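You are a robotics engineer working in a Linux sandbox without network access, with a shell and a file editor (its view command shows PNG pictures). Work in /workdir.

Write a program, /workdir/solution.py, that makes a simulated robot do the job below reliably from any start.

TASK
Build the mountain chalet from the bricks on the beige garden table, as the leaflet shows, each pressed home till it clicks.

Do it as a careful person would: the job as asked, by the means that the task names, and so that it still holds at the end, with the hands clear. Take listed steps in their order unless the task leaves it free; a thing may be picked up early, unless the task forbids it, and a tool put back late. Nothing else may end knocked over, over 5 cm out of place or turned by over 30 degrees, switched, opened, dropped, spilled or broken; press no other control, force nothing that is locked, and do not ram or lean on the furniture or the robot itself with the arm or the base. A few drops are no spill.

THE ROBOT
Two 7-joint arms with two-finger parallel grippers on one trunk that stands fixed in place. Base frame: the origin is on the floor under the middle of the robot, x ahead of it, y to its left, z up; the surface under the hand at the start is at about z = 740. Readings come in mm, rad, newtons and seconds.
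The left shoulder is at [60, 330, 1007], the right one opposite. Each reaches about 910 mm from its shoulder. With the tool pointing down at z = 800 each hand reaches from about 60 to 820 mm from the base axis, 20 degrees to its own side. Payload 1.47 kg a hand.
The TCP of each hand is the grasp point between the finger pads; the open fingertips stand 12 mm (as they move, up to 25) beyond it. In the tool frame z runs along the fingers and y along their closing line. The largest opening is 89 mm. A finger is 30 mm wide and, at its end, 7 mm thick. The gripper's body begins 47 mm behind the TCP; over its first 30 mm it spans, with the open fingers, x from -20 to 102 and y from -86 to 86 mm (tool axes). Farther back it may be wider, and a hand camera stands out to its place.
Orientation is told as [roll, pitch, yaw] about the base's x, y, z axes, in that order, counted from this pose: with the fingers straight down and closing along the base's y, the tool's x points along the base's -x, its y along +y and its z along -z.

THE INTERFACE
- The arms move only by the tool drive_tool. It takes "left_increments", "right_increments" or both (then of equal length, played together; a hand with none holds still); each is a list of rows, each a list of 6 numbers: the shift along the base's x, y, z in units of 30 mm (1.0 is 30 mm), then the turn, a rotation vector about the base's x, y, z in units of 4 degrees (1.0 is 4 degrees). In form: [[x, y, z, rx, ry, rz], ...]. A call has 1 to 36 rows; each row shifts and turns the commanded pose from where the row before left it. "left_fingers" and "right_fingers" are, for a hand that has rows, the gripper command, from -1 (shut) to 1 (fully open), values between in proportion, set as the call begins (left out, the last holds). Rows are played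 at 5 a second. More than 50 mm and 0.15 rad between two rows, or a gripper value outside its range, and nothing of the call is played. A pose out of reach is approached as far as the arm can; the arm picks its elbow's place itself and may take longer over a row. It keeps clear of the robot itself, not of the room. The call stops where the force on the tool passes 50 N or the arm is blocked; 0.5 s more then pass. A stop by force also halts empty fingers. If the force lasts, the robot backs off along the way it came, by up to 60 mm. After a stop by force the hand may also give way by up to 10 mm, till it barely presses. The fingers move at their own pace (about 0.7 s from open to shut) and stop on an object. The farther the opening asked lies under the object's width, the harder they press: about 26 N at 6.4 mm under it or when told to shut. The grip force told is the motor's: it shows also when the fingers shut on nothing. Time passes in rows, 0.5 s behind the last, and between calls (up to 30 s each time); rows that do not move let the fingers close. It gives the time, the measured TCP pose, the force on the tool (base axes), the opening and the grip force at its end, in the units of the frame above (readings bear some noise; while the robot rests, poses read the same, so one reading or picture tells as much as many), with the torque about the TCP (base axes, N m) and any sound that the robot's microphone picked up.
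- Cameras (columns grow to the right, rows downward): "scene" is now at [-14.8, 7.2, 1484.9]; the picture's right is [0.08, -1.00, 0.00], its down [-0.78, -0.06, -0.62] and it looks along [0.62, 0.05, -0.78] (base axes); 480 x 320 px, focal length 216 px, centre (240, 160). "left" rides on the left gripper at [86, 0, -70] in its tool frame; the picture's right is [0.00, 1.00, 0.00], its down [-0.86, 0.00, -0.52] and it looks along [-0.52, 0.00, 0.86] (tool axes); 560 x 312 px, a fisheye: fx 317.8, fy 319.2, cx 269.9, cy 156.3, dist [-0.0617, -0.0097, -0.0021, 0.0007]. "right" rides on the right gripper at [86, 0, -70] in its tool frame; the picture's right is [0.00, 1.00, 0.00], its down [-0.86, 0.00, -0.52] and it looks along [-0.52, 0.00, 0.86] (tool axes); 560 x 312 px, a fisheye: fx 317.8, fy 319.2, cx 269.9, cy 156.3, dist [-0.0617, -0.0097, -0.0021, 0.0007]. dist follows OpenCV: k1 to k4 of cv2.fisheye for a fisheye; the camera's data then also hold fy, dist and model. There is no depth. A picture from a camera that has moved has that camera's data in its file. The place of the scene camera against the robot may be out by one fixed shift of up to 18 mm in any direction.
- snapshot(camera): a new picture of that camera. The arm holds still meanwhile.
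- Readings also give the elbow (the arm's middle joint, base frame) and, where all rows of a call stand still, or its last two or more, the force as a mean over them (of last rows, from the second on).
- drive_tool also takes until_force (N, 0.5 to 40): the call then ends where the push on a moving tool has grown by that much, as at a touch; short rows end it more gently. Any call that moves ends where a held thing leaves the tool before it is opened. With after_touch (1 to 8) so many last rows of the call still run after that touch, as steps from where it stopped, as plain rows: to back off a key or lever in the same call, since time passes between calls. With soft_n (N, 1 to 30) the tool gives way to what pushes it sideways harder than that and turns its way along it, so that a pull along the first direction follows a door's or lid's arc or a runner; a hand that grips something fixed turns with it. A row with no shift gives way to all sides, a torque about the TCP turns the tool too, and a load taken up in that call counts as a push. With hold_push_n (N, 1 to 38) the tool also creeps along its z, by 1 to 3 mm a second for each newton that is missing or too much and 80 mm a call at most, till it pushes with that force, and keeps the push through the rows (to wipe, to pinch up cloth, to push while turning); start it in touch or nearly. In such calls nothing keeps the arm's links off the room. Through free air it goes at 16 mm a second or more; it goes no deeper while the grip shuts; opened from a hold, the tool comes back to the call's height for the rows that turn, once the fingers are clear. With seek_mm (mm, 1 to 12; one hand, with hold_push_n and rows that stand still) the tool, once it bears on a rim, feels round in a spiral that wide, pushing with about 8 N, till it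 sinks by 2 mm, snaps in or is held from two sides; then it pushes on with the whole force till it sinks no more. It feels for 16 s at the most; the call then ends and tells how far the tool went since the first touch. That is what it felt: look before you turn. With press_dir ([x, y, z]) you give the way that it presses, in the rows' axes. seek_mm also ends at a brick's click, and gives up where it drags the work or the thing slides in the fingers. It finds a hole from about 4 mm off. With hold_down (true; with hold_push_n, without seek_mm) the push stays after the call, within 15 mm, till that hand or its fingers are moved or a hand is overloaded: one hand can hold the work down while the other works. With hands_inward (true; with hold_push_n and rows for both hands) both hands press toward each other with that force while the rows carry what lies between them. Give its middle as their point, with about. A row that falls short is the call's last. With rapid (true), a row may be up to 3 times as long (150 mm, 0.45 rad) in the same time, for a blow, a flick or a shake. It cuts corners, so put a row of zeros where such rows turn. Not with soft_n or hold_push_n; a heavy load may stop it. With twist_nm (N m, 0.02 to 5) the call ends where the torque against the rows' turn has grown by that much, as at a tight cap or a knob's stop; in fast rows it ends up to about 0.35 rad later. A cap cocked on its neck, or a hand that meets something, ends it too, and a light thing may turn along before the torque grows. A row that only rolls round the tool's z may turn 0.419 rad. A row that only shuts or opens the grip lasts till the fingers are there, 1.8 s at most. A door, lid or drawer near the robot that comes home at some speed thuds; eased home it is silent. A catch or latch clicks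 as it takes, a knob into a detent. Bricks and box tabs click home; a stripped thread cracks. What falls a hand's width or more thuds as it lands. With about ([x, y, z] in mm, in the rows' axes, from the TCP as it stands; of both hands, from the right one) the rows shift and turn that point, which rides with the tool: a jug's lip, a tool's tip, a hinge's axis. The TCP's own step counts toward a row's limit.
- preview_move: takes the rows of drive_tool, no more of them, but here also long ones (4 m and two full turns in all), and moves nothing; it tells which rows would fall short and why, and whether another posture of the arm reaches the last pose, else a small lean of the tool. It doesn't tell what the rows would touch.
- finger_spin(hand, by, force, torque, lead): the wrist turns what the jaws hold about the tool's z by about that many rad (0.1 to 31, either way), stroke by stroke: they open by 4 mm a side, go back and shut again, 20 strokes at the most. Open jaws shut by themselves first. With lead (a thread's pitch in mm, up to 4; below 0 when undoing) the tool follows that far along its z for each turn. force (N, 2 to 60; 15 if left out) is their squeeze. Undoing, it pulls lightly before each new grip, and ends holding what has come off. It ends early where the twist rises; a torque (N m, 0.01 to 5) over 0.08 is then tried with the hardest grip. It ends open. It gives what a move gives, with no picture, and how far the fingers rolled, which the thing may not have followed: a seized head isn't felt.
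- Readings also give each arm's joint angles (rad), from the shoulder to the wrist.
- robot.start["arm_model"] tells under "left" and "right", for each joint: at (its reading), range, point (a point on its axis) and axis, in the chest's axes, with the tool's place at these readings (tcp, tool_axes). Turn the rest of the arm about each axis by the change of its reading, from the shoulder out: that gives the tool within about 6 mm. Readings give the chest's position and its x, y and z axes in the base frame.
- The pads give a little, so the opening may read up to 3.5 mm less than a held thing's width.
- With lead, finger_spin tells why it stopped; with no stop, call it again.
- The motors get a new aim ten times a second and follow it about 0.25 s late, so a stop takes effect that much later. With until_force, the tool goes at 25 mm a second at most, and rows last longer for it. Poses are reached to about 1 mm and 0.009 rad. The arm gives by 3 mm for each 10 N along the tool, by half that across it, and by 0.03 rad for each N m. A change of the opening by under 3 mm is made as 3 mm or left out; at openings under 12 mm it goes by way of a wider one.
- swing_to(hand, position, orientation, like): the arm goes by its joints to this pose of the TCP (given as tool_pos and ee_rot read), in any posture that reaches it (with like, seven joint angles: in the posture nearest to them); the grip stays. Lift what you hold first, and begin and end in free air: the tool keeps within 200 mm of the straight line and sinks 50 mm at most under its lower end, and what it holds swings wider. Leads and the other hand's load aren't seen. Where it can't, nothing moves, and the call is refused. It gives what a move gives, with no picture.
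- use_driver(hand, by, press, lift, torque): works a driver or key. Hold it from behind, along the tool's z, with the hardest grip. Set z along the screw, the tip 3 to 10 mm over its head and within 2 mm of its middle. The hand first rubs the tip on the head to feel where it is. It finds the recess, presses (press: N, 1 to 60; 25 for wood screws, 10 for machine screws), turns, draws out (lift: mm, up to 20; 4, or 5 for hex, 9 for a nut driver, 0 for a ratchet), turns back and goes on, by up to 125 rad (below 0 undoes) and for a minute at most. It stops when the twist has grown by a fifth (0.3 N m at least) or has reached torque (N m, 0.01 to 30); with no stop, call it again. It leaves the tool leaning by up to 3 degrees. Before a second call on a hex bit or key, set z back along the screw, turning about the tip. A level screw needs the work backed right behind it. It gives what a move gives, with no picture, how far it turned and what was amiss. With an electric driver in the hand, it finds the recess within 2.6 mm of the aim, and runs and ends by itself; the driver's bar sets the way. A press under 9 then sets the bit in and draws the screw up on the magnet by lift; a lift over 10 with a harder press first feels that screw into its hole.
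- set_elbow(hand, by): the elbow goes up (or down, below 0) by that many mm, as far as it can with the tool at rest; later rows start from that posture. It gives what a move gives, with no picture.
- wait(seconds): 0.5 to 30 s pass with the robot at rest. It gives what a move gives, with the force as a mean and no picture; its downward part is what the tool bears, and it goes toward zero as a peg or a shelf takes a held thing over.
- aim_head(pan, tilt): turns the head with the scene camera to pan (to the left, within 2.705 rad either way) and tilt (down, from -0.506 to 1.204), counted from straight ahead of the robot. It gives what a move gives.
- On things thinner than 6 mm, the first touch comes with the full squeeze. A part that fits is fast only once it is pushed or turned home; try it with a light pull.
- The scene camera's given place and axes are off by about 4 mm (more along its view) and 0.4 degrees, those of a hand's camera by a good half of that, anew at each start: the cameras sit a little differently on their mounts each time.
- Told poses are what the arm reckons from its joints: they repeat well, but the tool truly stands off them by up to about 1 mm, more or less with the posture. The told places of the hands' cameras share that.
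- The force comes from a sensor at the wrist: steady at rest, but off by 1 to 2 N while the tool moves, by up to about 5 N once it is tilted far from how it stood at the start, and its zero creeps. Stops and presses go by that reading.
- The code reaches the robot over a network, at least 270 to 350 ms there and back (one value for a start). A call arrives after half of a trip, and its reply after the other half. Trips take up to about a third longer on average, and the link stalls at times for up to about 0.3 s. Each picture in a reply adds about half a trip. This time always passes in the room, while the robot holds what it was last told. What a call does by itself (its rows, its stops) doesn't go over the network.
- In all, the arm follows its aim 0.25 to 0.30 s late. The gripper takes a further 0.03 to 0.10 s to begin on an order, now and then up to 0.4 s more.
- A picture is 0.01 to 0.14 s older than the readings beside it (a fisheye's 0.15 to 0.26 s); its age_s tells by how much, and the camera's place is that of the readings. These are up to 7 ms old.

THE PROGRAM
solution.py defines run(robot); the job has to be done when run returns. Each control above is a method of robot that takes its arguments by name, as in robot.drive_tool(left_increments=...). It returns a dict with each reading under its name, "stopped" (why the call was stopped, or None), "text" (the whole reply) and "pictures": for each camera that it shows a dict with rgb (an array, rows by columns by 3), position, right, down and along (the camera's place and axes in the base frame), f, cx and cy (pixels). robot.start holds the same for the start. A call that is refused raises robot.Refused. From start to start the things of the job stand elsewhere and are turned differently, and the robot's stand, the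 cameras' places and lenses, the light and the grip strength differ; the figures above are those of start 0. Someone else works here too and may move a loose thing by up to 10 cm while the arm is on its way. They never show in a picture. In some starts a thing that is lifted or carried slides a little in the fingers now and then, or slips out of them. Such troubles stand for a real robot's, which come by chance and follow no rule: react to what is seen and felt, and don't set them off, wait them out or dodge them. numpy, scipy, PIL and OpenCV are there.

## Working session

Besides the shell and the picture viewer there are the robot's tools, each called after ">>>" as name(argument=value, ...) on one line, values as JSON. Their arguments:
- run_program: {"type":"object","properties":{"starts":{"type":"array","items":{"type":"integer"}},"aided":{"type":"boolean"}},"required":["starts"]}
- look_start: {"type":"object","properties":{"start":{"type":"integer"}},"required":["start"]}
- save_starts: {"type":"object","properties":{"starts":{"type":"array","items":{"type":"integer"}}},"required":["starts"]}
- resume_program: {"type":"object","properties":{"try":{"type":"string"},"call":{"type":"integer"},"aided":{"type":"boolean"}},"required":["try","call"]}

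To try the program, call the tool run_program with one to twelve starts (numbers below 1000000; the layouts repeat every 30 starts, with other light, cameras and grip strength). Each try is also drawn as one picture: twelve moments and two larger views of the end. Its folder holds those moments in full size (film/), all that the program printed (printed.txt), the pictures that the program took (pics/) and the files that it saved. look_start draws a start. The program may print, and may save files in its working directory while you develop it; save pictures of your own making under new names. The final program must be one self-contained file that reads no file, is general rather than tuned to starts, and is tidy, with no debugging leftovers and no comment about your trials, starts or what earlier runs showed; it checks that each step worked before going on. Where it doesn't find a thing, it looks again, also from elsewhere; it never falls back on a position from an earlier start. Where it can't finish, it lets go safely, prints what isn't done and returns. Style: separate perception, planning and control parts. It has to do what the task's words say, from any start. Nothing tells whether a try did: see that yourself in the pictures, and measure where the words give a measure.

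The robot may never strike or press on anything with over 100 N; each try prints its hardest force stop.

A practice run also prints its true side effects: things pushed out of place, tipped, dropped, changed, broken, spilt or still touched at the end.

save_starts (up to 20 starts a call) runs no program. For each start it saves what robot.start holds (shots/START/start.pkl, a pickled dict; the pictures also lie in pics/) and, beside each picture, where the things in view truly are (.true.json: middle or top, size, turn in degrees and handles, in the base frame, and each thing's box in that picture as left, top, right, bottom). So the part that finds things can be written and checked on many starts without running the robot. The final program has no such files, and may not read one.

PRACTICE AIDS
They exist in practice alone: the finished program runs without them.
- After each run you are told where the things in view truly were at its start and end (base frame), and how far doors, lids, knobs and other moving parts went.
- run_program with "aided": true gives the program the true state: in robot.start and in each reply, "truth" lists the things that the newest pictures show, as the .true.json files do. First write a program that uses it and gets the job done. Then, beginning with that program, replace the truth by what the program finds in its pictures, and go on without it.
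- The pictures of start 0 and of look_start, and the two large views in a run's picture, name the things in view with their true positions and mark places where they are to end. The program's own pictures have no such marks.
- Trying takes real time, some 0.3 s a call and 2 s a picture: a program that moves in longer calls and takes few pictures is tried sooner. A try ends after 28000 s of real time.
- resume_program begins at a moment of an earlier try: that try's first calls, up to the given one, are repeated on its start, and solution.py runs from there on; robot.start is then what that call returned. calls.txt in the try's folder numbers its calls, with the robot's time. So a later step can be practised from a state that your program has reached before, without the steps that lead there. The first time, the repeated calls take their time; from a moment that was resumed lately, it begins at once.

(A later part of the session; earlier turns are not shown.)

```bash
cd /workdir && cat src/g_job.py
```

```text
# ---------------------------------------------------------------------------------------------
# The job
# ---------------------------------------------------------------------------------------------


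class Impossible(Exception):
    """The job cannot be finished."""


class Builder:
    """Builds the chalet seat by seat, and looks again before and after each step."""
    STEPS_PER_SEAT = 30
    LOOK_DISTANCE = 80.0
    LAST_LOOK_HEIGHT = 7.0

    def __init__(self, robot):
        self.robot = robot
        self.arms = {side: Arm(robot, side) for side in SIDES}
        self.cameras = {side: HandCamera(robot.start["pictures"][side], arm.tool) for side, arm in self.arms.items()}
        self.arm = None
        self.grip = None
        self.view = None
        self.world = None
        self.planner = None
        self.wanted = None

    # Looking

    def snapshot(self, camera):
        return self.robot.snapshot(camera=camera)["pictures"][camera]

    def look(self):
        self.view = self.cameras[self.arm.side].view(self.snapshot(self.arm.side), self.arm.opening)
        return self.view

    def survey(self):
        """Looks over the whole table, and learns how the hands' cameras sit from the plate."""
        for arm in self.arms.values():
            arm.swing_to(PARKED[arm.side], PARKED_POSTURE)
        scene = self.snapshot("scene")
        pictures = []
        for side, tool in SURVEY:
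            self.use(side).follow([tool], FULL_OPENING)
            pictures.append((self.cameras[side], self.snapshot(side)))
        views = [camera.view(picture, FULL_OPENING) for camera, picture in pictures]
        for (camera, _), view in zip(pictures[::-1], views[::-1]):
            camera.table_colour = view.table_colour
        self.world = World(Table([View(scene, Lens(scene), camera_pose(scene)), *views]))
        self.planner = Planner(self.world)
        for view in views:
            self.world.observe(view)
        for side in reversed(SIDES):
            self.calibrate(side)
        site, self.world.sightings = self.world.site, []
        for camera, picture in pictures:
            self.world.observe(camera.view(picture, FULL_OPENING))
        self.world.place_site(site)

    def calibrate(self, side):
        camera, tools, sights = self.cameras[side], [], []
        for twist in (-135, -70, 70, 135, 100, 0, -100):
            if self.world.site_lost:
                self.search(lambda: not self.world.site_lost)
            former = self.world.site
            tool = self.planner.viewpoint(side, former.origin, SIDES[side] * twist, 95)
            if not (tool and self.try_travel(side, tool, FULL_OPENING)):
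                continue
            pose = self.world.locate_site(self.look(), height_doubt=4.0)
            if not self.world.site.near(former, 14, 3):
                tools, sights = [], []
            if pose:
                tools.append(self.view.tool)
                sights.append(self.view.camera.inverse() @ pose)
            else:
                self.world.observe(self.view)
            if len(sights) == 4:
                break
        if sights:
            camera.mount = calibrate_mount(tools, sights, camera.mount, self.world.site)
            self.world.place_site(tools[-1] @ camera.mount @ sights[-1])

    def search(self, found, missing="the base plate"):
        """Looks from one place after another till something is found."""
        spot = self.wanted.middle if self.wanted else self.arm.tool.origin
        for side, tool in self.planner.lookouts(spot):
            if self.try_travel(side, tool, FULL_OPENING):
                self.world.observe(self.look())
                if found():
                    return
        raise Impossible(f"{missing} is nowhere to be seen or reached")

    # Moving

    def park(self, arm):
        goal = PARKED[arm.side]
        route = self.planner and plan_route(arm.side, arm.tool, goal, Hand(arm.opening), self.planner.obstacles())
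        arm.follow(route or [within_reach(arm.side, arm.tool.shifted((goal.origin[2] - arm.tool.origin[2]) * UP)), goal])
        arm.swing_to(goal, PARKED_POSTURE)

    def use(self, side):
        """Gives the arm of this side, with the other one out of its way."""
        if self.arm and self.arm.side != side:
            self.park(self.arm)
        self.arm = self.arms[side]
        return self.arm

    def travel(self, side, goal, opening=None):
        arm = self.use(side)
        hand = Hand(max(arm.opening, opening or 0), self.grip and self.grip.held)
        route = plan_route(side, arm.tool, goal, hand, self.planner.obstacles())
        try:
            if not route:
                raise Trouble("there is no free way")
            self.view = None
            arm.follow(route, opening)
        except Trouble:
            self.check_grip()
            self.planner.failures.append((side, goal))
            raise
        self.check_grip()

    def try_travel(self, side, goal, opening):
        try:
            self.travel(side, goal, opening)
        except Trouble as trouble:
            print(trouble)
            return False
        return True

    def withdraw(self, distance=HOVER_HEIGHT):
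        self.view = None
        self.arm.follow([within_reach(self.arm.side, backed(self.arm.tool, distance))], pace=Arm.SLOW)

    # Handling bricks

    def check_grip(self):
        if self.grip and self.arm.opening < self.grip.width - 5:
            self.wanted, self.grip = self.grip.held.within(self.arm.tool), None
            raise Trouble("the brick has slipped out of the fingers")

    def pick(self, move):
        grip = move.grip
        self.travel(grip.side, within_reach(grip.side, backed(grip.tool, 32)), grip.opening)
        self.world.forget(move.brick)
        if self.arm.touch(grip.tool, 6.0) > 4:
            raise Trouble("the fingers met something before they were round the brick")
        self.arm.set_fingers(0.0)
        if abs(self.arm.opening - grip.width) > 3 + 0.6 * abs(grip.slop):
            raise Trouble("the fingers did not shut on the brick")
        self.grip = grip

    def let_go(self, opening):
        self.grip = None
        self.arm.set_fingers(opening)

    def set_down(self, release):
        grip = self.grip
        self.travel(grip.side, within_reach(grip.side, release.shifted(18 * UP)))
        self.arm.touch(release.shifted(-3 * UP), 3.5)
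        self.check_grip()
        self.wanted = grip.held.within(release)
        self.world.expect(self.wanted)
        self.let_go(grip.opening)
        self.withdraw()

    def measure(self, seat):
        """Looks at the brick in the hand and at the site; gives the tool's pose with the brick home."""
        view = self.look()
        kind, expected = self.grip.held.kind, self.grip.held.pose
        pose, support = fit_held(view, kind, expected, self.world.structure)
        if support < HELD_SUPPORT:
            raise Trouble("the brick in the hand cannot be made out")
        self.grip = replace(self.grip, held=Part(kind, pose))
        site = self.world.locate_site(view, self.grip.held.within(view.tool))
        if not site:
            self.world.site_lost = True
            raise Trouble("the plate is not where it was")
        home = self.world.site.shifted((site.origin[2] - TABLE_Z) * UP) @ seat.pose @ pose.inverse()
        return self.arm.tool.nudged(view.tool.step_to(home))

    def align(self, seat, home):
        """Brings the brick to just above the studs of its seat, coming in clear of its neighbour."""
        side = self.arm.side
        for _ in range(4):
            aside = 3.5 * np.sign(seat.pose.origin[0]) * self.world.site.axes[:, 0]
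            self.travel(side, home.shifted(aside + HOVER_HEIGHT * UP))
            former, home = home, self.measure(seat)
            if not self.planner.can_go(side, home):
                raise Trouble("the seat is out of this hand's reach")
            if home.near(former, 15, 10):
                break
        above = home.shifted(self.LAST_LOOK_HEIGHT * UP)
        self.arm.follow([home.shifted(aside + (HOVER_HEIGHT - 3) * UP), above.shifted(aside), above], pace=Arm.SLOW)
        self.check_grip()
        return self.measure(seat)

    def press_on(self, seat, home):
        """Presses the brick in the hand onto its seat; tells whether it has clicked or at least caught."""
        self.arm.settle(home.shifted((STUD_HEIGHT + 1.2) * UP))
        return self.arm.press(home.origin - 2 * UP, 35.0)

    def press_from_above(self, seat):
        """Presses with the fingertips on the studs of a brick that has caught but is not home."""
        width = width_along(seat.kind, (0, 1, 0)) - 23
        place = self.world.site @ seat.pose
        top = place.outward(seat.kind.shape.studs.mean(0)) + (STUD_HEIGHT + fingertip_reach(width)) * UP
        heading = place.yaw + 90 * round((heading_of(self.arm.tool) - place.yaw) / 90)
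        home = tool_pose(top, heading)
        self.arm.set_fingers(width)
        self.arm.follow([home.shifted(6 * UP)], pace=Arm.SLOW)
        self.arm.settle(home.shifted(5 * UP))
        return self.arm.press(home.origin - 3 * UP, 42.0)

    def fill(self, seat, home):
        home = self.align(seat, home)
        clicked = False
        for _ in range(4):
            clicked = self.press_on(seat, home)
            if clicked:
                break
            home = self.measure(seat)
            if self.arm.tool.near(home.shifted(3 * UP), 1.0, 2):
                break
        else:
            raise Trouble("the brick does not catch on the studs")
        self.let_go(self.grip.width + RELEASE_ROOM)
        self.withdraw()
        self.world.built.append(seat)
        self.world.locate_site(self.look())
        if not clicked:
            clicked = self.press_from_above(seat)
            self.withdraw(15)
        if not clicked:
            raise Impossible("a brick does not click")

    def carry_out(self, move):
        """Does the move if its brick has just been seen from near by; else it has that look first."""
        sighting, grip = self.world.sighting_of(move.brick), move.grip
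        self.wanted = move.brick
        if not (sighting.view and sighting.view is self.view and self.arm.side == grip.side and sighting.doubt < 330):
            self.travel(grip.side, within_reach(grip.side, backed(grip.tool, self.LOOK_DISTANCE)), FULL_OPENING)
            self.world.observe(self.look())
            return
        self.pick(move)
        if move.seat:
            self.fill(move.seat, move.release)
            self.wanted = None
        else:
            self.set_down(move.release)

    def draw_site_nearer(self, target):
        site = self.world.site
        for brick in self.planner.in_the_way(target):
            move = self.planner.clear_away(brick, np.linspace(site.origin, target.origin, 4))
            if move:
                return self.carry_out(move)
        shift = target.origin - site.origin
        shift = 1.25 * shift * min(1, 50 / np.linalg.norm(shift))
        hold = self.planner.drag_hold(shift)
        if not hold:
            raise Impossible("the base plate is out of reach")
        side, tool = hold
        self.travel(side, backed(tool, 20), 0.0)
        if self.arm.touch(backed(tool, -3), 2.5) < 7:
            self.arm.drag(shift, 5.0)
        self.withdraw(15)
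        self.travel(side, self.planner.viewpoint(side, target.origin, twist_of(side, tool), 120), FULL_OPENING)
        self.world.site_lost = not self.world.locate_site(self.look())
        self.world.observe(self.view)

    def advance(self):
        """Takes the next step toward filling the next seat."""
        world, planner = self.world, self.planner
        seats = CHALET[len(world.built):]
        if world.site_lost:
            return self.search(lambda: not world.site_lost)
        if not (planner.workable(seats, spare=4) or world.built and planner.workable(seats[:1])):
            target = planner.better_site(seats)
            if target:
                return self.draw_site_nearer(target)
        move = planner.next_move(seats[0], self.wanted)
        if move:
            return self.carry_out(move)
        return self.search(lambda: planner.next_move(seats[0]), f"a {seats[0].kind.name}")

    def recover(self):
        """Leaves the hand empty and clear of everything, and looks at what is there now."""
        try:
            if not self.grip:
                self.arm.set_fingers(min(self.arm.opening + RELEASE_ROOM, FULL_OPENING))
            self.withdraw()
            if self.grip:
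                self.set_down(self.planner.put_away(self.grip, self.arm.tool))
            side, spot = self.arm.side, self.wanted.middle if self.wanted else self.arm.tool.origin
            tool = self.planner.viewpoint(side, spot, np.clip(twist_of(side, self.arm.tool), -140, 140), 150)
            self.travel(side, tool, FULL_OPENING)
            self.world.observe(self.look())
        except Trouble as trouble:
            print(trouble)
            self.park(self.arm)

    def build(self):
        self.survey()
        for seat in CHALET:
            for _ in range(self.STEPS_PER_SEAT):
                try:
                    self.advance()
                except Trouble as trouble:
                    print(f"{seat.kind.name}: {trouble}")
                    self.recover()
                if seat in self.world.built:
                    break
            else:
                raise Impossible(f"the next {seat.kind.name} could not be set in")


def run(robot):
    builder = Builder(robot)
    try:
        builder.build()
        print("The chalet is built.")
    except Impossible as reason:
        print(f"Not done: {reason}.")
    builder.park(builder.arm)
```

```bash
cd /workdir && cat src/d_find.py
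```

```text
SURE_SUPPORT = 0.55
HELD_SUPPORT = 0.4


def grid(*axes):
    return np.stack(np.meshgrid(*axes, indexing="ij"), -1).reshape(-1, len(axes))


def level_shifts(reach, step):
    steps = np.arange(-reach, reach + 1e-6, step)
    shifts = grid(steps, steps, [0.0])
    return shifts[np.linalg.norm(shifts, axis=1) <= reach + step / 2]


def grown(mask, pixels):
    return ndimage.binary_dilation(mask, iterations=pixels)


class Table:
    """The table top's outline and the leaflet that stands on it, as the survey shows them."""
    CELL = 5.0
    XS, YS = np.arange(200, 1300, CELL), np.arange(-900, 900, CELL)

    def __init__(self, views):
        cells = grid(self.XS, self.YS, [TABLE_Z])
        bare, pale = np.zeros((2, len(cells)))
        for view in views:
            pixels = view.project(cells)
            seen = view.shows(pixels) / np.linalg.norm(cells - view.camera.origin, axis=1) ** 2
            bare += seen * view.read(view.coloured("table"), pixels)
            pale += seen * view.read(view.coloured("white"), pixels)
        bareness = ((bare - pale) / (bare + pale + 1e-9)).reshape(len(self.XS), -1)
        regions, _ = ndimage.label(ndimage.binary_opening(bareness > 0.3, iterations=3))
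        top = regions.ravel() == np.bincount(regions.ravel())[1:].argmax() + 1
        self.outline = cv2.convexHull(cells[top, :2].astype(np.float32))[:, 0]
        self.leaflet = self._find_leaflet(bareness.astype(np.float32))

    def _find_leaflet(self, bareness):
        """The leaflet's foot is a pale strip of its width, with bare table in front and beside."""
        half = LEAFLET.shape.corners[:, 1].max()
        steps = np.arange(-60, 61) * self.CELL
        best = (-np.inf, None)
        for yaw in range(-40, 41, 2):
            depth, side, _ = abs_y(grid(steps, steps, [0.0]) @ turn(z=yaw)).T
            foot = (depth > 0) & (depth < 45)
            front = (depth < 0) & (depth > -30) & (side < half)
            pattern = 1.0 * front - foot * (side < half) + 2.0 * foot * (side > half) * (side < half + 60)
            scores = cv2.filter2D(bareness, -1, pattern.reshape(len(steps), -1), borderType=cv2.BORDER_CONSTANT)
            row, column = np.unravel_index(scores.argmax(), scores.shape)
            if scores[row, column] > best[0]:
                best = scores[row, column], Pose.flat(self.XS[row], self.YS[column], TABLE_Z, yaw)
        return Part(LEAFLET, best[1])

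    def margin(self, points):
        """How far inside of the table's edge the points lie."""
        sides = unit(np.roll(self.outline, -1, axis=0) - self.outline)
        inward = sides[:, ::-1] * (-1, 1)
        return (np.asarray(points)[..., :2] @ inward.T - (self.outline * inward).sum(1)).min(-1)

    def open_top(self, view):
        """The pixels of a view in which things on the table can show."""
        leaflet = view.fill(self.leaflet.pose.outward(LEAFLET.shape.faces[::3]))
        return (self.margin(view.on_plane(TABLE_Z)) > 5) & ~grown(leaflet, 5) & ~view.fingers


def abs_y(points):
    return np.column_stack([points[:, 0], abs(points[:, 1]), points[:, 2]])


def sweep(view, clouds, centre, shifts, yaws):
    """Scores each yaw and shift of some clouds of points by the evidence that they fall on.

    A cloud is a pair of an evidence picture and of points, counted from the centre.
    """
    origins = view.camera.inward(centre + shifts)[:, None].astype(np.float32)
    scores = np.zeros((len(yaws), len(shifts)))
    for evidence, points in clouds:
        framed = np.pad(evidence[1:-1, 1:-1], 1)
        for row, yaw in enumerate(yaws):
            arms = (points @ turn(z=yaw).T @ view.camera.axes).astype(np.float32)
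            scores[row] += view.read(framed, view.lens.project(origins + arms)).sum(1)
    return scores / max(1, sum(len(points) for _, points in clouds))


@dataclass(frozen=True, eq=False)
class Sighting:
    """A loose brick as a picture shows it. Of two sightings, that with less doubt is the better."""
    part: Part
    merit: float
    doubt: float
    view: View = None


def halo(part, size):
    return part.middle + size * (part.hull - part.middle)


class BrickFinder:
    """Explains the blobs in the usable pixels of a view by loose bricks."""
    WHITE_OVER_TABLE = -0.78

    def __init__(self, view, usable):
        self.view, self.usable = view, usable
        self.mask = None

    def find_all(self):
        ground = self.view.on_plane(TABLE_Z + COURSE / 2)
        scale = self.view.lens.focal[0] / np.linalg.norm(ground - self.view.camera.origin, axis=-1)
        unexplained = self.usable.copy()
        for colour in ("red", "blue", "yellow", "brown", "grey"):
            self.mask = self.view.coloured(colour) & unexplained
            untried = cv2.medianBlur(self.mask.astype(np.uint8), 7)
            while (depth := cv2.distanceTransform(untried, cv2.DIST_L2, 3) / scale).max() > 6:
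                seed = ground[np.unravel_index(depth.argmax(), depth.shape)]
                fits = [self._fit(guess) for guess in self._guesses(colour, seed)]
                best = max(fits, key=lambda fit: fit.merit, default=None)
                if best and best.merit > 0.9:
                    yield best
                    unexplained &= ~grown(self.view.fill(best.part.hull), 2)
                    self.mask &= unexplained
                untried &= unexplained & (np.linalg.norm(ground - seed, axis=-1) > 18)

    def _guesses(self, colour, seed):
        """The likeliest poses, for each kind of this colour, of a brick that covers the seed."""
        spot = np.append(seed[:2], TABLE_Z)
        shifts = level_shifts(21, 3)
        evidence = self.view.evidence(self.mask, self.usable)
        for kind in (kind for kind in LOOSE_KINDS if kind.colour == colour):
            yaws = np.arange(0, kind.symmetry, 15)
            scores = sweep(self.view, [(evidence, kind.shape.wire)], spot, shifts, yaws)
            guesses = [Part(kind, Pose(spot + shifts[row > row.max() - 0.02].mean(0), turn(z=yaw)))
                       for yaw, row in zip(yaws, scores)]
            rating = np.array([self._overlap(guess) for guess in guesses])
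            peaks = (rating >= np.roll(rating, 1)) & (rating >= np.roll(rating, -1)) & (rating > 0.45)
            yield from (guesses[index] for index in np.argsort(-rating * peaks)[:min(3, peaks.sum())])

    def _overlap(self, part):
        """How well a brick's outline and its blob agree; gloss may hide some of its colour."""
        inside = np.flatnonzero(self.view.fill(part.hull) & self.usable)
        own = self.mask.flat[inside]
        if own.sum() <= 0.4 * len(inside):
            return 0.0
        spill = np.count_nonzero(self.view.fill(halo(part, 1.5)) & self.mask) - own.sum()
        return np.where(own, 1.0, 0.6 * (1 - self.view.bareness.flat[inside])).sum() / (len(inside) + spill)

    def _fit(self, guess):
        pose, support = fit_pose([self.view], [Part(guess.kind, HERE)], guess.pose,
                                 (5, 5, 0, 0, 0, 12), (4, 2.5, 1.5, 1))
        part = Part(guess.kind, pose)
        merit = support + self._overlap(part)
        if part.kind is GREY and merit > support and self._whiteness(part) > self.WHITE_OVER_TABLE:
            part = Part(WHITE, pose)
        return Sighting(part, merit, self.doubt(part) / np.clip(merit / 1.4, 0.1, 1) ** 4, self.view)

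    def doubt(self, part):
        """The distance of a brick from the camera, made larger if its outline does not all show."""
        pixels = self.view.project(halo(part, 1.4))
        clearness = np.mean(self.view.frames(pixels) & self.view.read(self.usable, pixels))
        return np.linalg.norm(part.middle - self.view.camera.origin) / max(clearness, 0.1) ** 4

    def _whiteness(self, part):
        around = self.view.whiteness[self.view.fill(halo(part, 2.2)) & self.view.coloured("table")]
        own = self.view.whiteness[self.view.fill(part.hull) & self.mask]
        return np.median(own) - (np.median(around) if len(around) else 0.0)


@dataclass(frozen=True, eq=False)
class SiteFit:
    """A pose of the plate, with how well edges and colours bear it out and how much of it shows."""
    pose: Pose
    support: float
    agreement: float
    shown: float

    @property
    def merit(self):
        return self.support + 2 * self.agreement

    @property
    def likely(self):
        return self.agreement > 0.65 and self.shown > 0.3

    @property
    def exact(self):
        return self.agreement > 0.65 and self.support > SURE_SUPPORT


class SiteFinder:
    """Finds the site in a view: the plate with the bricks that are built on it."""
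    SURROUND = np.array([point for point in grid(np.arange(-72, 73, 4), np.arange(-56, 57, 4), [0.0])
                         if abs(point[0]) == 72 or abs(point[1]) == 56])

    def __init__(self, view, parts, usable, blockers=(), height_doubt=1.0):
        self.view, self.parts, self.usable, self.blockers = view, parts, usable, blockers
        self.height_doubt = height_doubt

    def track(self, guess):
        """Finds it near where it was. The studs look alike, so it is also tried one stud aside."""
        fit = self._fit(guess)
        if not fit.exact:
            fit = max(fit, self._fit(self._align(guess, 22, 10)), key=lambda found: found.merit)
        aside = [fit.pose @ Pose(PITCH * direction(angle), np.eye(3)) for angle in range(0, 360, 90)]
        rivals = [self._fit(pose) for pose in aside if self.rate(pose).agreement > fit.agreement]
        return max([fit, *rivals], key=lambda found: found.merit + 0.1 * (found is fit))

    def search(self):
        """Finds it anywhere in the picture, from its green; None if there is none."""
        green = ndimage.binary_opening(self.view.coloured("green") & self.usable)
        regions, count = ndimage.label(grown(green, 4))
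        if not count:
            return None
        green &= regions == np.bincount(regions.ravel())[1:].argmax() + 1
        spot = np.median(self.view.on_plane(TABLE_Z + PLATE_HEIGHT, green), axis=0)
        guesses = [self._align(self._align(Pose.flat(*spot[:2], TABLE_Z, yaw), 50, 25), 12, 8)
                   for yaw in range(0, 180 if len(self.parts) == 1 else 360, 45)]
        return max(map(self._fit, guesses), key=lambda found: found.merit)

    def rate(self, pose, support=0.0):
        values, shown = [], []
        for evidence, points in self._clouds(pose):
            pixels = self.view.project(points)
            values.append(self.view.read(evidence, pixels))
            shown.append(self.view.frames(pixels) & self.view.read(self.usable, pixels))
        values, shown = np.concatenate(values), np.concatenate(shown)
        return SiteFit(pose, support, values[shown].sum() / max(shown.sum(), 30), shown.mean())

    def _clouds(self, pose):
        """For each colour, the evidence for it and the points that should show it."""
        view, scene = self.view, [*self.blockers, *(part.within(pose) for part in self.parts)]
        clouds = [(np.where(view.coloured("green"), -3.0, 1.0) * self.usable, pose.outward(self.SURROUND))]
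        for colour in sorted({part.kind.colour for part in self.parts}):
            points = np.vstack([(pose @ part.pose).outward(part.kind.shape.faces[::3])
                                for part in self.parts if part.kind.colour == colour])
            clouds.append((view.evidence(view.coloured(colour), self.usable), points))
        return [(evidence, points[view.unhidden(points, scene)]) for evidence, points in clouds]

    def _align(self, guess, reach, turn_reach):
        """Shifts and turns the guess till its colours fall on those of the picture."""
        clouds = [(evidence, points - guess.origin) for evidence, points in self._clouds(guess)]
        shift, yaw = np.zeros(3), 0.0
        while reach > 2:
            shifts, yaws = shift + level_shifts(reach, reach / 4), yaw + np.linspace(-1, 1, 5) * turn_reach
            scores = sweep(self.view, clouds, guess.origin, shifts, yaws)
            row, column = np.unravel_index(scores.argmax(), scores.shape)
            shift, yaw = shifts[column], yaws[row]
            reach, turn_reach = reach / 2.5, turn_reach / 2.5
        return guess.nudged(np.array([*shift, 0, 0, yaw]))

    def _fit(self, guess):
        pose = guess
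        for reaches in ((4, 3, 2), (1.5, 1, 0.8)):
            level = Pose.flat(*pose.origin[:2], TABLE_Z, pose.yaw)
            start = np.array([0, 0, pose.origin[2] - TABLE_Z, 0, 0, 0])
            pose, support = fit_pose([self.view], self.parts, level, (5, 5, self.height_doubt, 0.4, 0.4, 4),
                                     reaches, self.blockers, start)
        return self.rate(pose, support)


def fit_held(view, kind, expected, blockers=()):
    """Fits the brick between the fingers; gives its pose in the tool's frame and its support.

    The pads fix all but its shift along the tool's x and z and its turn about the tool's y.
    """
    body = [Part(kind, HERE)]
    in_camera = view.camera.inverse() @ view.tool

    def refined(start):
        track = Track(view, body, view.tool @ expected.nudged(start), blockers)
        change = adjust([track], lambda change: [in_camera @ expected.nudged(change)],
                        (4, 0.4, 3, 0.2, 4, 0.2), (3, 2, 1.2, 0.8), start)
        return expected.nudged(change), track.support(in_camera @ expected.nudged(change))

    def coverage(start):
        wire = (view.tool @ expected.nudged(start)).outward(kind.shape.wire)
        return view.read(own, view.project(wire)).mean()

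    sight = unit(expected.origin - view.tool.inward(view.camera.origin))
    fits = [refined(np.array([*depth * sight, 0, 0, 0])) for depth in (0, -3, 3)]
    if max(support for _, support in fits) < SURE_SUPPORT:
        own = view.coloured(kind.colour)
        starts = grid(np.arange(-12, 13, 3), [0], np.arange(-4, 17, 4), [0], np.arange(-36, 37, 9), [0])
        fits += [refined(start) for start in sorted(starts, key=coverage)[-25:]]
    return max(fits, key=lambda found: found[1])


def calibrate_mount(tools, sights, mount, site):
    """Corrects a hand camera's pose on its tool from the site's pose in several of its pictures."""
    def misses(change):
        placed = site.nudged(np.array([*change[6:8], 0, *change[8:]])).inverse()
        errors = [placed @ tool @ mount.nudged(change[:6]) @ sight for tool, sight in zip(tools, sights)]
        return np.concatenate([change / (2, 2, 3, 0.25, 0.25, 0.25, 10, 10, 0.2, 0.2, 10),
                               *(error.origin / 0.3 for error in errors),
                               *(error.rotation / 0.15 for error in errors)])

    return mount.nudged(least_squares(misses, np.zeros(11)).x[:6])


class World:
    """What is known of the table: the leaflet, the site, what is built, and the loose bricks."""
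    TRUSTED_DOUBT = 450

    def __init__(self, table):
        self.table = table
        self.site = None
        self.site_lost = True
        self.built = []
        self.sightings = []

    @property
    def loose(self):
        return [sighting.part for sighting in self.sightings]

    @property
    def structure(self):
        return [part.within(self.site) for part in (BARE_PLATE, *self.built)] if self.site else []

    def sighting_of(self, brick):
        return next(sighting for sighting in self.sightings if sighting.part is brick)

    def forget(self, brick):
        self.sightings = [sighting for sighting in self.sightings if sighting.part is not brick]

    def expect(self, brick):
        self.sightings.append(Sighting(brick, 0.0, self.TRUSTED_DOUBT))

    def site_finder(self, view, held=None, height_doubt=1.0):
        usable = self.table.open_top(view)
        if held:
            usable &= ~grown(view.fill(held.hull), 3)
        return SiteFinder(view, [BARE_PLATE, *self.built], usable, [held] if held else [], height_doubt)

    def place_site(self, pose):
        """Takes a new pose of the plate. A bare one looks alike from both sides and keeps its front."""
        former = self.site.yaw if self.site else -90.0
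        yaw = pose.yaw if self.built else former + wrap(pose.yaw - former, 180)
        self.site, self.site_lost = Pose.flat(*pose.origin[:2], TABLE_Z, yaw), False

    def locate_site(self, view, held=None, height_doubt=1.0):
        """Measures the site's pose in a close view; None if the view does not show it exactly."""
        finder = self.site_finder(view, held, height_doubt)
        fit = finder.track(self.site)
        if not fit.exact:
            fit = finder.search()
        if not (fit and fit.likely):
            return None
        self.place_site(fit.pose)
        return fit.pose @ Pose.flat(0, 0, 0, self.site.yaw - fit.pose.yaw) if fit.exact else None

    def observe(self, view, held=None):
        finder = self.site_finder(view, held)
        self._update_site(finder)
        usable = finder.usable
        for part in self.structure[1:]:
            usable = usable & ~grown(view.fill(part.hull), 3)
        self._update_bricks(BrickFinder(view, usable))

    def _update_site(self, finder):
        view = finder.view
        green = view.coloured("green") & finder.usable
        if self.site and not self.site_lost:
            check = finder.rate(self.site)
            green &= ~grown(view.fill(self.structure[0].hull), 8)
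            self.site_lost = check.shown > 0.4 and check.agreement < 0.35
        if self.site_lost or ndimage.binary_erosion(green, iterations=2).sum() > 150:
            fit = finder.search()
            if fit and fit.likely:
                self.place_site(fit.pose)

    def _update_bricks(self, finder):
        fresh = [sighting for sighting in finder.find_all() if sighting.doubt < 2500]
        kept = []
        for old in self.sightings:
            rivals = [new for new in fresh if np.linalg.norm(new.part.middle - old.part.middle) < 24]
            if any(new.doubt < max(old.doubt, self.TRUSTED_DOUBT) for new in rivals):
                continue
            if rivals or finder.doubt(old.part) > min(old.doubt + 150, self.TRUSTED_DOUBT):
                kept.append(old)
                fresh = [new for new in fresh if new not in rivals]
        self.sightings = kept + fresh
```

```bash
cd /workdir && cat src/e_plan.py
```

```text
# ---------------------------------------------------------------------------------------------
# Planning
# ---------------------------------------------------------------------------------------------

SIDES = {"left": 1, "right": -1}
SHOULDERS = {side: np.array([60.0, 330.0 * sign, 1007.0]) for side, sign in SIDES.items()}
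TOOL_LENGTH = 247.0
WRIST_OFFSET = 76.0
LONGEST_STRETCH = 637.0
WIDEST_TWIST = 160.0
FULL_OPENING = 88.8
FINGERTIP_HEIGHT = 7.0
CARRY_HEIGHT = 34.0
HOVER_HEIGHT = 32.0
RELEASE_ROOM = 10.0


def tool_pose(position, heading, lean=0.0):
    """A hand whose camera looks along the heading; leaning raises the camera's side."""
    return Pose(np.array(position, float), turn(z=heading) @ turn(y=lean) @ FINGERS_DOWN)


PARKED = {side: tool_pose((300, 480 * sign, 1000), 85 * sign) for side, sign in SIDES.items()}
PARKED_POSTURE = np.radians([-15, -40, -12, 145, -9, 75, -115])
SURVEY = [(side, tool_pose((x, y * sign, 1030), heading * sign, -14))
          for side, sign in SIDES.items() for x, y, heading in ((410, 110, 0), (390, 370, 35))]


def heading_of(tool):
    return bearing(tool.axes[:, 1]) - 90


def twist_of(side, tool):
    """How far the last joint is turned, about: zero when the camera looks back at the shoulder."""
    return wrap(heading_of(tool) - bearing(tool.origin - SHOULDERS[side]) - 180)


def twisted(side, position, twist, lean=0.0):
    return tool_pose(position, twist + bearing(position - SHOULDERS[side]) + 180, lean)


def stretch_of(side, tool):
    """The distance from the shoulder to the wrist."""
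    flange = tool.origin - TOOL_LENGTH * tool.axes[:, 2] - SHOULDERS[side]
    along = flange @ tool.axes[:, 2]
    return np.hypot(along, np.sqrt(max(flange @ flange - along ** 2, 0)) - WRIST_OFFSET)


def reaches(side, tool, spare=0.0):
    steep = tool.axes[2, 2] < -np.cos(np.radians(20))
    return (SIDES[side] * tool.origin[1] > -280 and stretch_of(side, tool) < LONGEST_STRETCH - spare
            and abs(twist_of(side, tool)) < (WIDEST_TWIST if steep else 85) - spare / 2)


def drawn_in(side, tool, distance):
    return tool.shifted(-distance * direction(bearing(tool.origin - SHOULDERS[side])))


def within_reach(side, tool):
    while stretch_of(side, tool) > LONGEST_STRETCH + 3:
        tool = drawn_in(side, tool, 4)
    return tool


def backed(tool, distance):
    return tool.shifted(-distance * tool.axes[:, 2])


def between(side, start, end, shares):
    """Poses on the straight way from start to end; the hand turns the way its last joint can."""
    twists = [twist_of(side, tool) for tool in (start, end)]
    tilts = [Pose(tool.origin, turn(z=-heading_of(tool)) @ tool.axes @ FINGERS_DOWN).rotation
             for tool in (start, end)]
    for share in shares:
        origin, twist, tilt = ((1 - share) * a + share * b for a, b in ((start.origin, end.origin), twists, tilts))
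        yield Pose(origin, twisted(side, origin, twist).axes @ FINGERS_DOWN @ turn(*tilt) @ FINGERS_DOWN)


def turning(side, start, end):
    """The angle that the hand turns through on the way from start to end, at most."""
    poses = list(between(side, start, end, np.linspace(0, 1, 5)))
    return 4 * max(np.linalg.norm((a.inverse() @ b).rotation) for a, b in zip(poses, poses[1:]))


class Hand:
    """Boxes, in the tool's frame, that hold the gripper at some opening and the brick in it."""

    def __init__(self, opening, held=None):
        tip, pad = fingertip_reach(opening), opening / 2
        boxes = [((-20, -pad - 42, -77), (20, pad + 42, tip - 50)),
                 ((20, -35, -110), (102, 35, -47)),
                 ((-42, -pad - 42, -150), (42, pad + 42, -70)),
                 ((-52, -52, -300), (52, 52, -150))]
        for x, inner, outer, top, bottom in ((15, pad, pad + 7, tip - 18, tip),
                                             (16, pad, pad + 13, tip - 38, tip - 18),
                                             (19, pad - 3, pad + 30, tip - 55, tip - 32)):
            boxes += [((-x, inner, top), (x, outer, bottom)), ((-x, -outer, top), (x, -inner, bottom))]
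        if held:
            boxes.append((held.hull.min(0), held.hull.max(0)))
        low, high = np.array(boxes, float).transpose(1, 0, 2)
        self.middles, self.halves = (low + high) / 2, (high - low) / 2

    def distances(self, points):
        outside = np.maximum(abs(points[:, None] - self.middles) - self.halves, 0)
        return np.sqrt((outside ** 2).sum(-1).min(1))

    def height(self, tool):
        """How far its lowest point lies above the table."""
        return (tool.outward(self.middles)[:, 2] - self.halves @ abs(tool.axes[2])).min() - TABLE_Z


class Obstacles:
    """Parts that the hand has to keep clear of; the leaflet's place is known less well."""
    FAR = 25.0

    def __init__(self, parts):
        self.parts = list(parts)
        self.skins = [part.pose.outward(part.kind.shape.skin) for part in self.parts]
        self.middles = np.array([skin.mean(0) for skin in self.skins])
        self.radii = np.array([np.linalg.norm(skin - skin.mean(0), axis=1).max() for skin in self.skins])

    def gaps(self, hand, tool):
        gaps = np.full(len(self.parts), self.FAR)
        for index in np.flatnonzero(hand.distances(tool.inward(self.middles)) < self.radii + self.FAR):
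            points = tool.inward(self.skins[index])
            points = points[(abs(points[:, :2]) < 135).all(1)]
            doubt = 7.0 if self.parts[index].kind is LEAFLET else 0.0
            gaps[index] = hand.distances(points).min(initial=self.FAR + doubt) - doubt
        return gaps

    def gap(self, hand, tool):
        return self.gaps(hand, tool).min()


def plan_route(side, start, goal, hand, obstacles):
    """Waypoints to the goal that keep clear of the obstacles and pass above any loose brick."""
    margin = min(12.0, obstacles.gap(hand, start) - 1, obstacles.gap(hand, goal) - 1)
    rises = [max(0.0, CARRY_HEIGHT - hand.height(tool)) for tool in (start, goal)]
    heights = [tool.origin[2] + rise for tool, rise in zip((start, goal), rises)]

    def clear(first, last, floor):
        count = int(max(np.linalg.norm(last.origin - first.origin) / 10, turning(side, first, last) / 5)) + 2
        return all(obstacles.gap(hand, tool) >= margin and hand.height(tool) > floor
                   for tool in between(side, first, last, np.linspace(0, 1, count)))

    detours = sorted(itertools.product((-np.inf, 0, 30, 60, 100, 150), (0, 50, 100, 170)),
                     key=lambda detour: max(detour[0], -10) + 0.8 * detour[1])
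    for rise, retreat in detours:
        crossing = [within_reach(side, tool.shifted((max(height, max(heights) + rise) - tool.origin[2]) * UP))
                    for tool, height in zip((start, goal), heights)]
        if retreat:
            crossing[1:1] = [drawn_in(side, tool, min(retreat, flat_distance(tool.origin, SHOULDERS[side]) - 300))
                             for tool in crossing]
        route = [start, *crossing, goal]
        floors = [-np.inf, *[CARRY_HEIGHT - 6] * (len(crossing) - 1), -np.inf]
        if all(map(clear, route, route[1:], floors)):
            return route[1:]
    return None


@dataclass(frozen=True, eq=False)
class Grip:
    """A way to take a brick: the hand's pose, its opening before and after, and the brick in it."""
    side: str
    tool: Pose
    opening: float
    width: float
    held: Part
    slop: float = 0.0


@dataclass(frozen=True, eq=False)
class Move:
    """A brick's way from the table to its seat or, with no seat, to a better place on the table."""
    brick: Part
    grip: Grip
    release: Pose
    seat: Part = None


def symmetries(kind):
    return [Pose.flat(0, 0, 0, yaw) for yaw in np.arange(0, 360, kind.symmetry)]


def width_along(kind, axis):
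    return float(np.ptp(kind.shape.corners @ axis))


class Planner:
    """Chooses the next move from what the world shows now."""
    LEANS = (0, 12, 24, 34, 42, 50)

    def __init__(self, world):
        self.world = world
        self.failures = []
        self.leaflet = world.table.leaflet
        self.only_leaflet = Obstacles([self.leaflet])

    def obstacles(self, without=None, structure=None):
        loose = [brick for brick in self.world.loose if brick is not without]
        return Obstacles([self.leaflet, *(structure or self.world.structure), *loose])

    def can_go(self, side, tool, spare=0.0):
        return reaches(side, tool, spare) and not any(
            side == other and flat_distance(tool.origin, pose.origin) < 15 and tool.near(pose, 90, 8)
            for other, pose in self.failures)

    def seatings(self, seat, site=None, spare=0.0):
        """The hands that can fill a seat, with the tool's pose in the brick's frame; the best first.

        The fingers hold the brick a little to its outer side, clear of its neighbour.
        """
        place = (site or self.world.site) @ seat.pose
        outward = seat.pose.axes[0] * np.sign(seat.pose.origin[0])
        width = width_along(seat.kind, (0, 1, 0))
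        hand = Hand(width + RELEASE_ROOM)
        options = []
        for side, heading in itertools.product(SIDES, range(0, 360, min(180, seat.kind.symmetry))):
            local = tool_pose((FINGERTIP_HEIGHT + fingertip_reach(width)) * UP + 1.5 * outward, heading)
            tool = place @ local
            if (all(self.can_go(side, backed(tool, height), spare) for height in (0, HOVER_HEIGHT))
                    and self.only_leaflet.gap(hand, tool) > 3 + spare):
                cost = (max(abs(twist_of(side, tool)) - 120, 0) / 20 + max(stretch_of(side, tool) - 580, 0) / 25
                        - direction(heading) @ outward)
                options.append((cost, side, local))
        return [option[1:] for option in sorted(options, key=lambda option: option[0])]

    def workable(self, seats, site=None, spare=0.0):
        return all(self.seatings(seat, site, spare) for seat in seats)

    def next_move(self, seat, favourite=None):
        """The move that brings a brick of the seat's kind to it, or nearer; None if there is none."""
        def rank(brick):
            favoured = favourite and flat_distance(brick.middle, favourite.middle) < 25
            return 0 if favoured else flat_distance(brick.middle, self.world.site.origin)

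        bricks = sorted((brick for brick in self.world.loose if brick.kind is seat.kind), key=rank)
        ways = (self._direct, self._staged, self._unblocked, lambda *task: self._staged(*task, awkward=True))
        move = next(filter(None, (way(brick, seat) for way in ways for brick in bricks)), None)
        return move and move.seat and self._rescue(move) or move

    def _clear_grip(self, side, tool, aligned, brick, obstacles, slop=0.0, gap=2.0):
        """The grip at this pose with the widest opening that fits between the obstacles, if any."""
        if not (self.can_go(side, tool) and reaches(side, backed(tool, 30), -3)):
            return None
        held = brick.within(aligned.inverse())
        width = float(np.ptp(held.pose.outward(brick.kind.shape.corners)[:, 1]))
        for room in (14, 8):
            opening = width + room + 0.5 * abs(slop)
            hand = Hand(opening)
            if hand.height(tool) > 1 and all(obstacles.gap(hand, backed(tool, back)) > gap for back in (0, 25)):
                return Grip(side, tool, opening, width, held, slop)
        return None

    def _direct(self, brick, seat, seatings=None, obstacles=None, gap=2.0):
        if not brick.upright:
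            return None
        obstacles = obstacles or self.obstacles(without=brick)
        for side, local in seatings or self.seatings(seat):
            poses = [brick.pose @ symmetry for symmetry in symmetries(brick.kind)]
            for pose in sorted(poses, key=lambda pose: abs(twist_of(side, pose @ local))):
                grip = self._clear_grip(side, pose @ local, pose @ local, Part(brick.kind, pose), obstacles, gap=gap)
                if grip:
                    return Move(brick, grip, self.world.site @ seat.pose @ local, seat)
        return None

    def grips(self, brick, obstacles, awkward=False):
        """All ways to take a brick off the table, the surest first."""
        options = []
        for axis, lean, slop, flip, side in itertools.product((1, 0), self.LEANS, (0, -10, 10, -20, 20), (0, 180), SIDES):
            by_lip = brick.kind is SLOPE and axis == 0
            if by_lip and not awkward:
                continue
            heading = bearing(brick.pose.axes[:, axis]) - 90 + flip
            sine = np.sin(np.radians(lean))
            tip = brick.middle - 11 * sine * direction(heading)
            tip[2] = TABLE_Z + (2 + 15 * sine if by_lip else max(FINGERTIP_HEIGHT, 3 + 15 * sine))
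            aligned = backed(tool_pose(tip, heading, lean), fingertip_reach(width_along(brick.kind, np.eye(3)[axis])))
            pivot = Pose.flat(*brick.middle)
            tool = pivot @ Pose.flat(0, 0, 0, slop) @ pivot.inverse() @ aligned
            if reaches(side, tool):
                cost = lean / 10 + abs(slop) / 5 + 0.3 * (axis == 0) + 10 * by_lip + stretch_of(side, tool) / 500
                options.append((cost, side, tool, aligned, slop))
        for _, side, tool, aligned, slop in sorted(options, key=lambda option: option[0]):
            grip = self._clear_grip(side, tool, aligned, brick, obstacles, slop)
            if grip:
                yield grip

    def _spots(self, brick, keep_out=()):
        """Free places on the table, those on the way from the brick to the site first."""
        spots = grid(np.arange(380, 800, 20), np.arange(-600, 601, 20), [TABLE_Z])
        others = [*(other.middle for other in self.world.loose if other is not brick), *keep_out]
        room = np.linalg.norm(spots[:, None, :2] - np.reshape(others, (-1, 3))[:, :2], axis=-1).min(1, initial=200)
        from_site = np.linalg.norm(spots - self.world.site.origin, axis=1)
        cost = np.linalg.norm(spots - brick.middle, axis=1) + from_site + 12 * np.maximum(90 - room, 0)
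        free = (room > 62) & (from_site > 125) & (self.world.table.margin(spots) > 55)
        return spots[free][np.argsort(cost[free])]

    def set_down(self, brick, grips, seat, keep_out=()):
        """A move with one of the grips to a place from which the brick can go straight to the seat."""
        seatings = self.seatings(seat)
        house = [part.within(self.world.site) for part in (BARE_PLATE, *CHALET)]
        now, later = self.obstacles(without=brick), self.obstacles(without=brick, structure=house)
        spots = self._spots(brick, keep_out)
        for grip in itertools.islice(grips, 6):
            hand = Hand(grip.opening, grip.held)
            resting = Pose.flat(*brick.middle[:2], TABLE_Z).inverse() @ grip.tool
            yaws = sorted(range(-180, 180, 20), key=abs)
            for spot, yaw in itertools.product(spots, yaws):
                tool = Pose.flat(*spot, yaw) @ resting
                laid = grip.held.within(tool)
                if (self.can_go(grip.side, tool, 10)
                        and any(reaches(side, laid.pose @ symmetry @ local, 24)
                                for side, local in seatings for symmetry in symmetries(brick.kind))
                        and now.gap(hand, tool) > 8 and self._direct(laid, seat, seatings, later, gap=9)):
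                    return Move(brick, grip, tool)
        return None

    def _staged(self, brick, seat, awkward=False):
        return self.set_down(brick, self.grips(brick, self.obstacles(without=brick), awkward), seat)

    def clear_away(self, brick, keep_out=()):
        """A move that takes a brick out of the way, to where it will be handy later."""
        seats = [seat for seat in CHALET if seat.kind is brick.kind and seat not in self.world.built]
        return seats and self.set_down(brick, self.grips(brick, self.obstacles(without=brick)), seats[0], keep_out)

    def _unblocked(self, brick, seat):
        fixed = Obstacles([self.leaflet, *self.world.structure])
        around = self.obstacles(without=brick)
        for grip in itertools.islice(self.grips(brick, fixed), 4):
            gaps = around.gaps(Hand(grip.opening), grip.tool)
            for other in itertools.compress(around.parts, gaps < 4):
                move = other.kind in LOOSE_KINDS and other in self.world.loose and self.clear_away(other, [brick.middle])
                if move:
                    return move
        return None

    def _rescue(self, move):
        """A move that takes away a loose brick which the house would shut in once the seat is filled."""
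        grown_house = Obstacles([self.leaflet, *self.world.structure, move.seat.within(self.world.site)])
        for brick in self.world.loose:
            if (brick is not move.brick and flat_distance(brick.middle, self.world.site.origin) < 190
                    and not any(grip.slop == 0 for grip in self.grips(brick, grown_house))):
                rescue = self.clear_away(brick)
                if rescue:
                    return rescue
        return None

    def better_site(self, seats):
        """The nearest place for the plate at which all these seats can be filled with ease."""
        site, table = self.world.site, self.world.table
        shifts = level_shifts(140, 10)
        for shift in shifts[np.argsort(np.linalg.norm(shifts, axis=1))]:
            moved = site.shifted(shift)
            corners = moved.outward(PLATE.shape.corners)
            if (shift[0] <= 0 and table.margin(corners).min() > 40 and self.workable(seats[::-1], moved, 9)
                    and LEAFLET.shape.distance(self.leaflet.pose.inward(corners)).min() > 10):
                return moved
        return None

    def put_away(self, grip, tool):
        """Where a hand can lay down the brick that it holds, near to where it is."""
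        brick = grip.held.within(tool)
        obstacles, hand = self.obstacles(), Hand(grip.opening, grip.held)
        resting = Pose.flat(*brick.middle[:2], TABLE_Z).inverse() @ grip.tool
        for spot, yaw in itertools.product(self._spots(brick), sorted(range(-180, 180, 30), key=abs)):
            release = Pose.flat(*spot, yaw) @ resting
            if self.can_go(grip.side, release, 20) and obstacles.gap(hand, release) > 10:
                return release
        return None

    def drag_hold(self, shift):
        """A hand and its pose with shut fingers on the site, from which it can draw the site along."""
        hand, site = Hand(0.0), self.world.site
        spots = [(x, y, PLATE_HEIGHT) for x in range(-48, 49, 16) for y in range(-32, 33, 16)]
        spots += [seat.pose.outward(seat.kind.shape.studs.mean(0)) for seat in self.world.built[:3]]
        spots = site.outward(spots) + (STUD_HEIGHT + fingertip_reach(0)) * UP
        obstacles = Obstacles([self.leaflet, *self.world.structure])
        ahead = site.origin + 30 * unit(shift)
        for spot in sorted(spots, key=lambda spot: flat_distance(spot, ahead)):
            for side, twist in itertools.product(sorted(SIDES, key=lambda side: -SIDES[side] * spot[1]),
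                                                 (-120, 120, -80, 80, -40, 40, 0)):
                tool = twisted(side, spot, twist)
                if (all(self.can_go(side, pose, 2) for pose in (backed(tool, 20), tool.shifted(shift)))
                        and obstacles.gap(hand, backed(tool, 6)) > 5):
                    return side, tool
        return None

    def in_the_way(self, target):
        """The loose bricks that the plate would meet on its way to the target."""
        site = self.world.site
        poses = [site.shifted(share * (target.origin - site.origin)) for share in (0.25, 0.5, 0.75, 1)]
        return [brick for brick in self.world.loose
                if any(PLATE.shape.distance(pose.inward(brick.hull)).min() < 6 for pose in poses)]

    def lookouts(self, spot):
        """Hands and poses to search from: first near the spot, then all over the table."""
        near = [(spot, twist, 150) for twist in (-140, 100)]
        far = [(np.array([x, y]), twist, 170) for twist in (-150, 110) for y in range(-500, 501, 200) for x in (520, 740)]
        for number, (place, twist, height) in enumerate(near + far):
            if number == len(near):
                yield from SURVEY
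            side = "left" if place[1] > 0 else "right"
            tool = self.viewpoint(side, place, SIDES[side] * twist, height)
            if tool:
                yield side, tool

    def viewpoint(self, side, spot, twist, height, ahead=20.0):
        """A pose from which the hand's camera sees the spot, as near over it as the arm can go."""
        obstacles, hand = self.obstacles(), Hand(FULL_OPENING)
        over = twisted(side, np.array([*spot[:2], TABLE_Z + height]), twist)
        over = over.shifted(ahead * direction(heading_of(over)))
        for distance in range(0, 300, 10):
            tool = drawn_in(side, over, distance)
            if self.can_go(side, tool) and obstacles.gap(hand, tool) > 15:
                return tool
        return None
```

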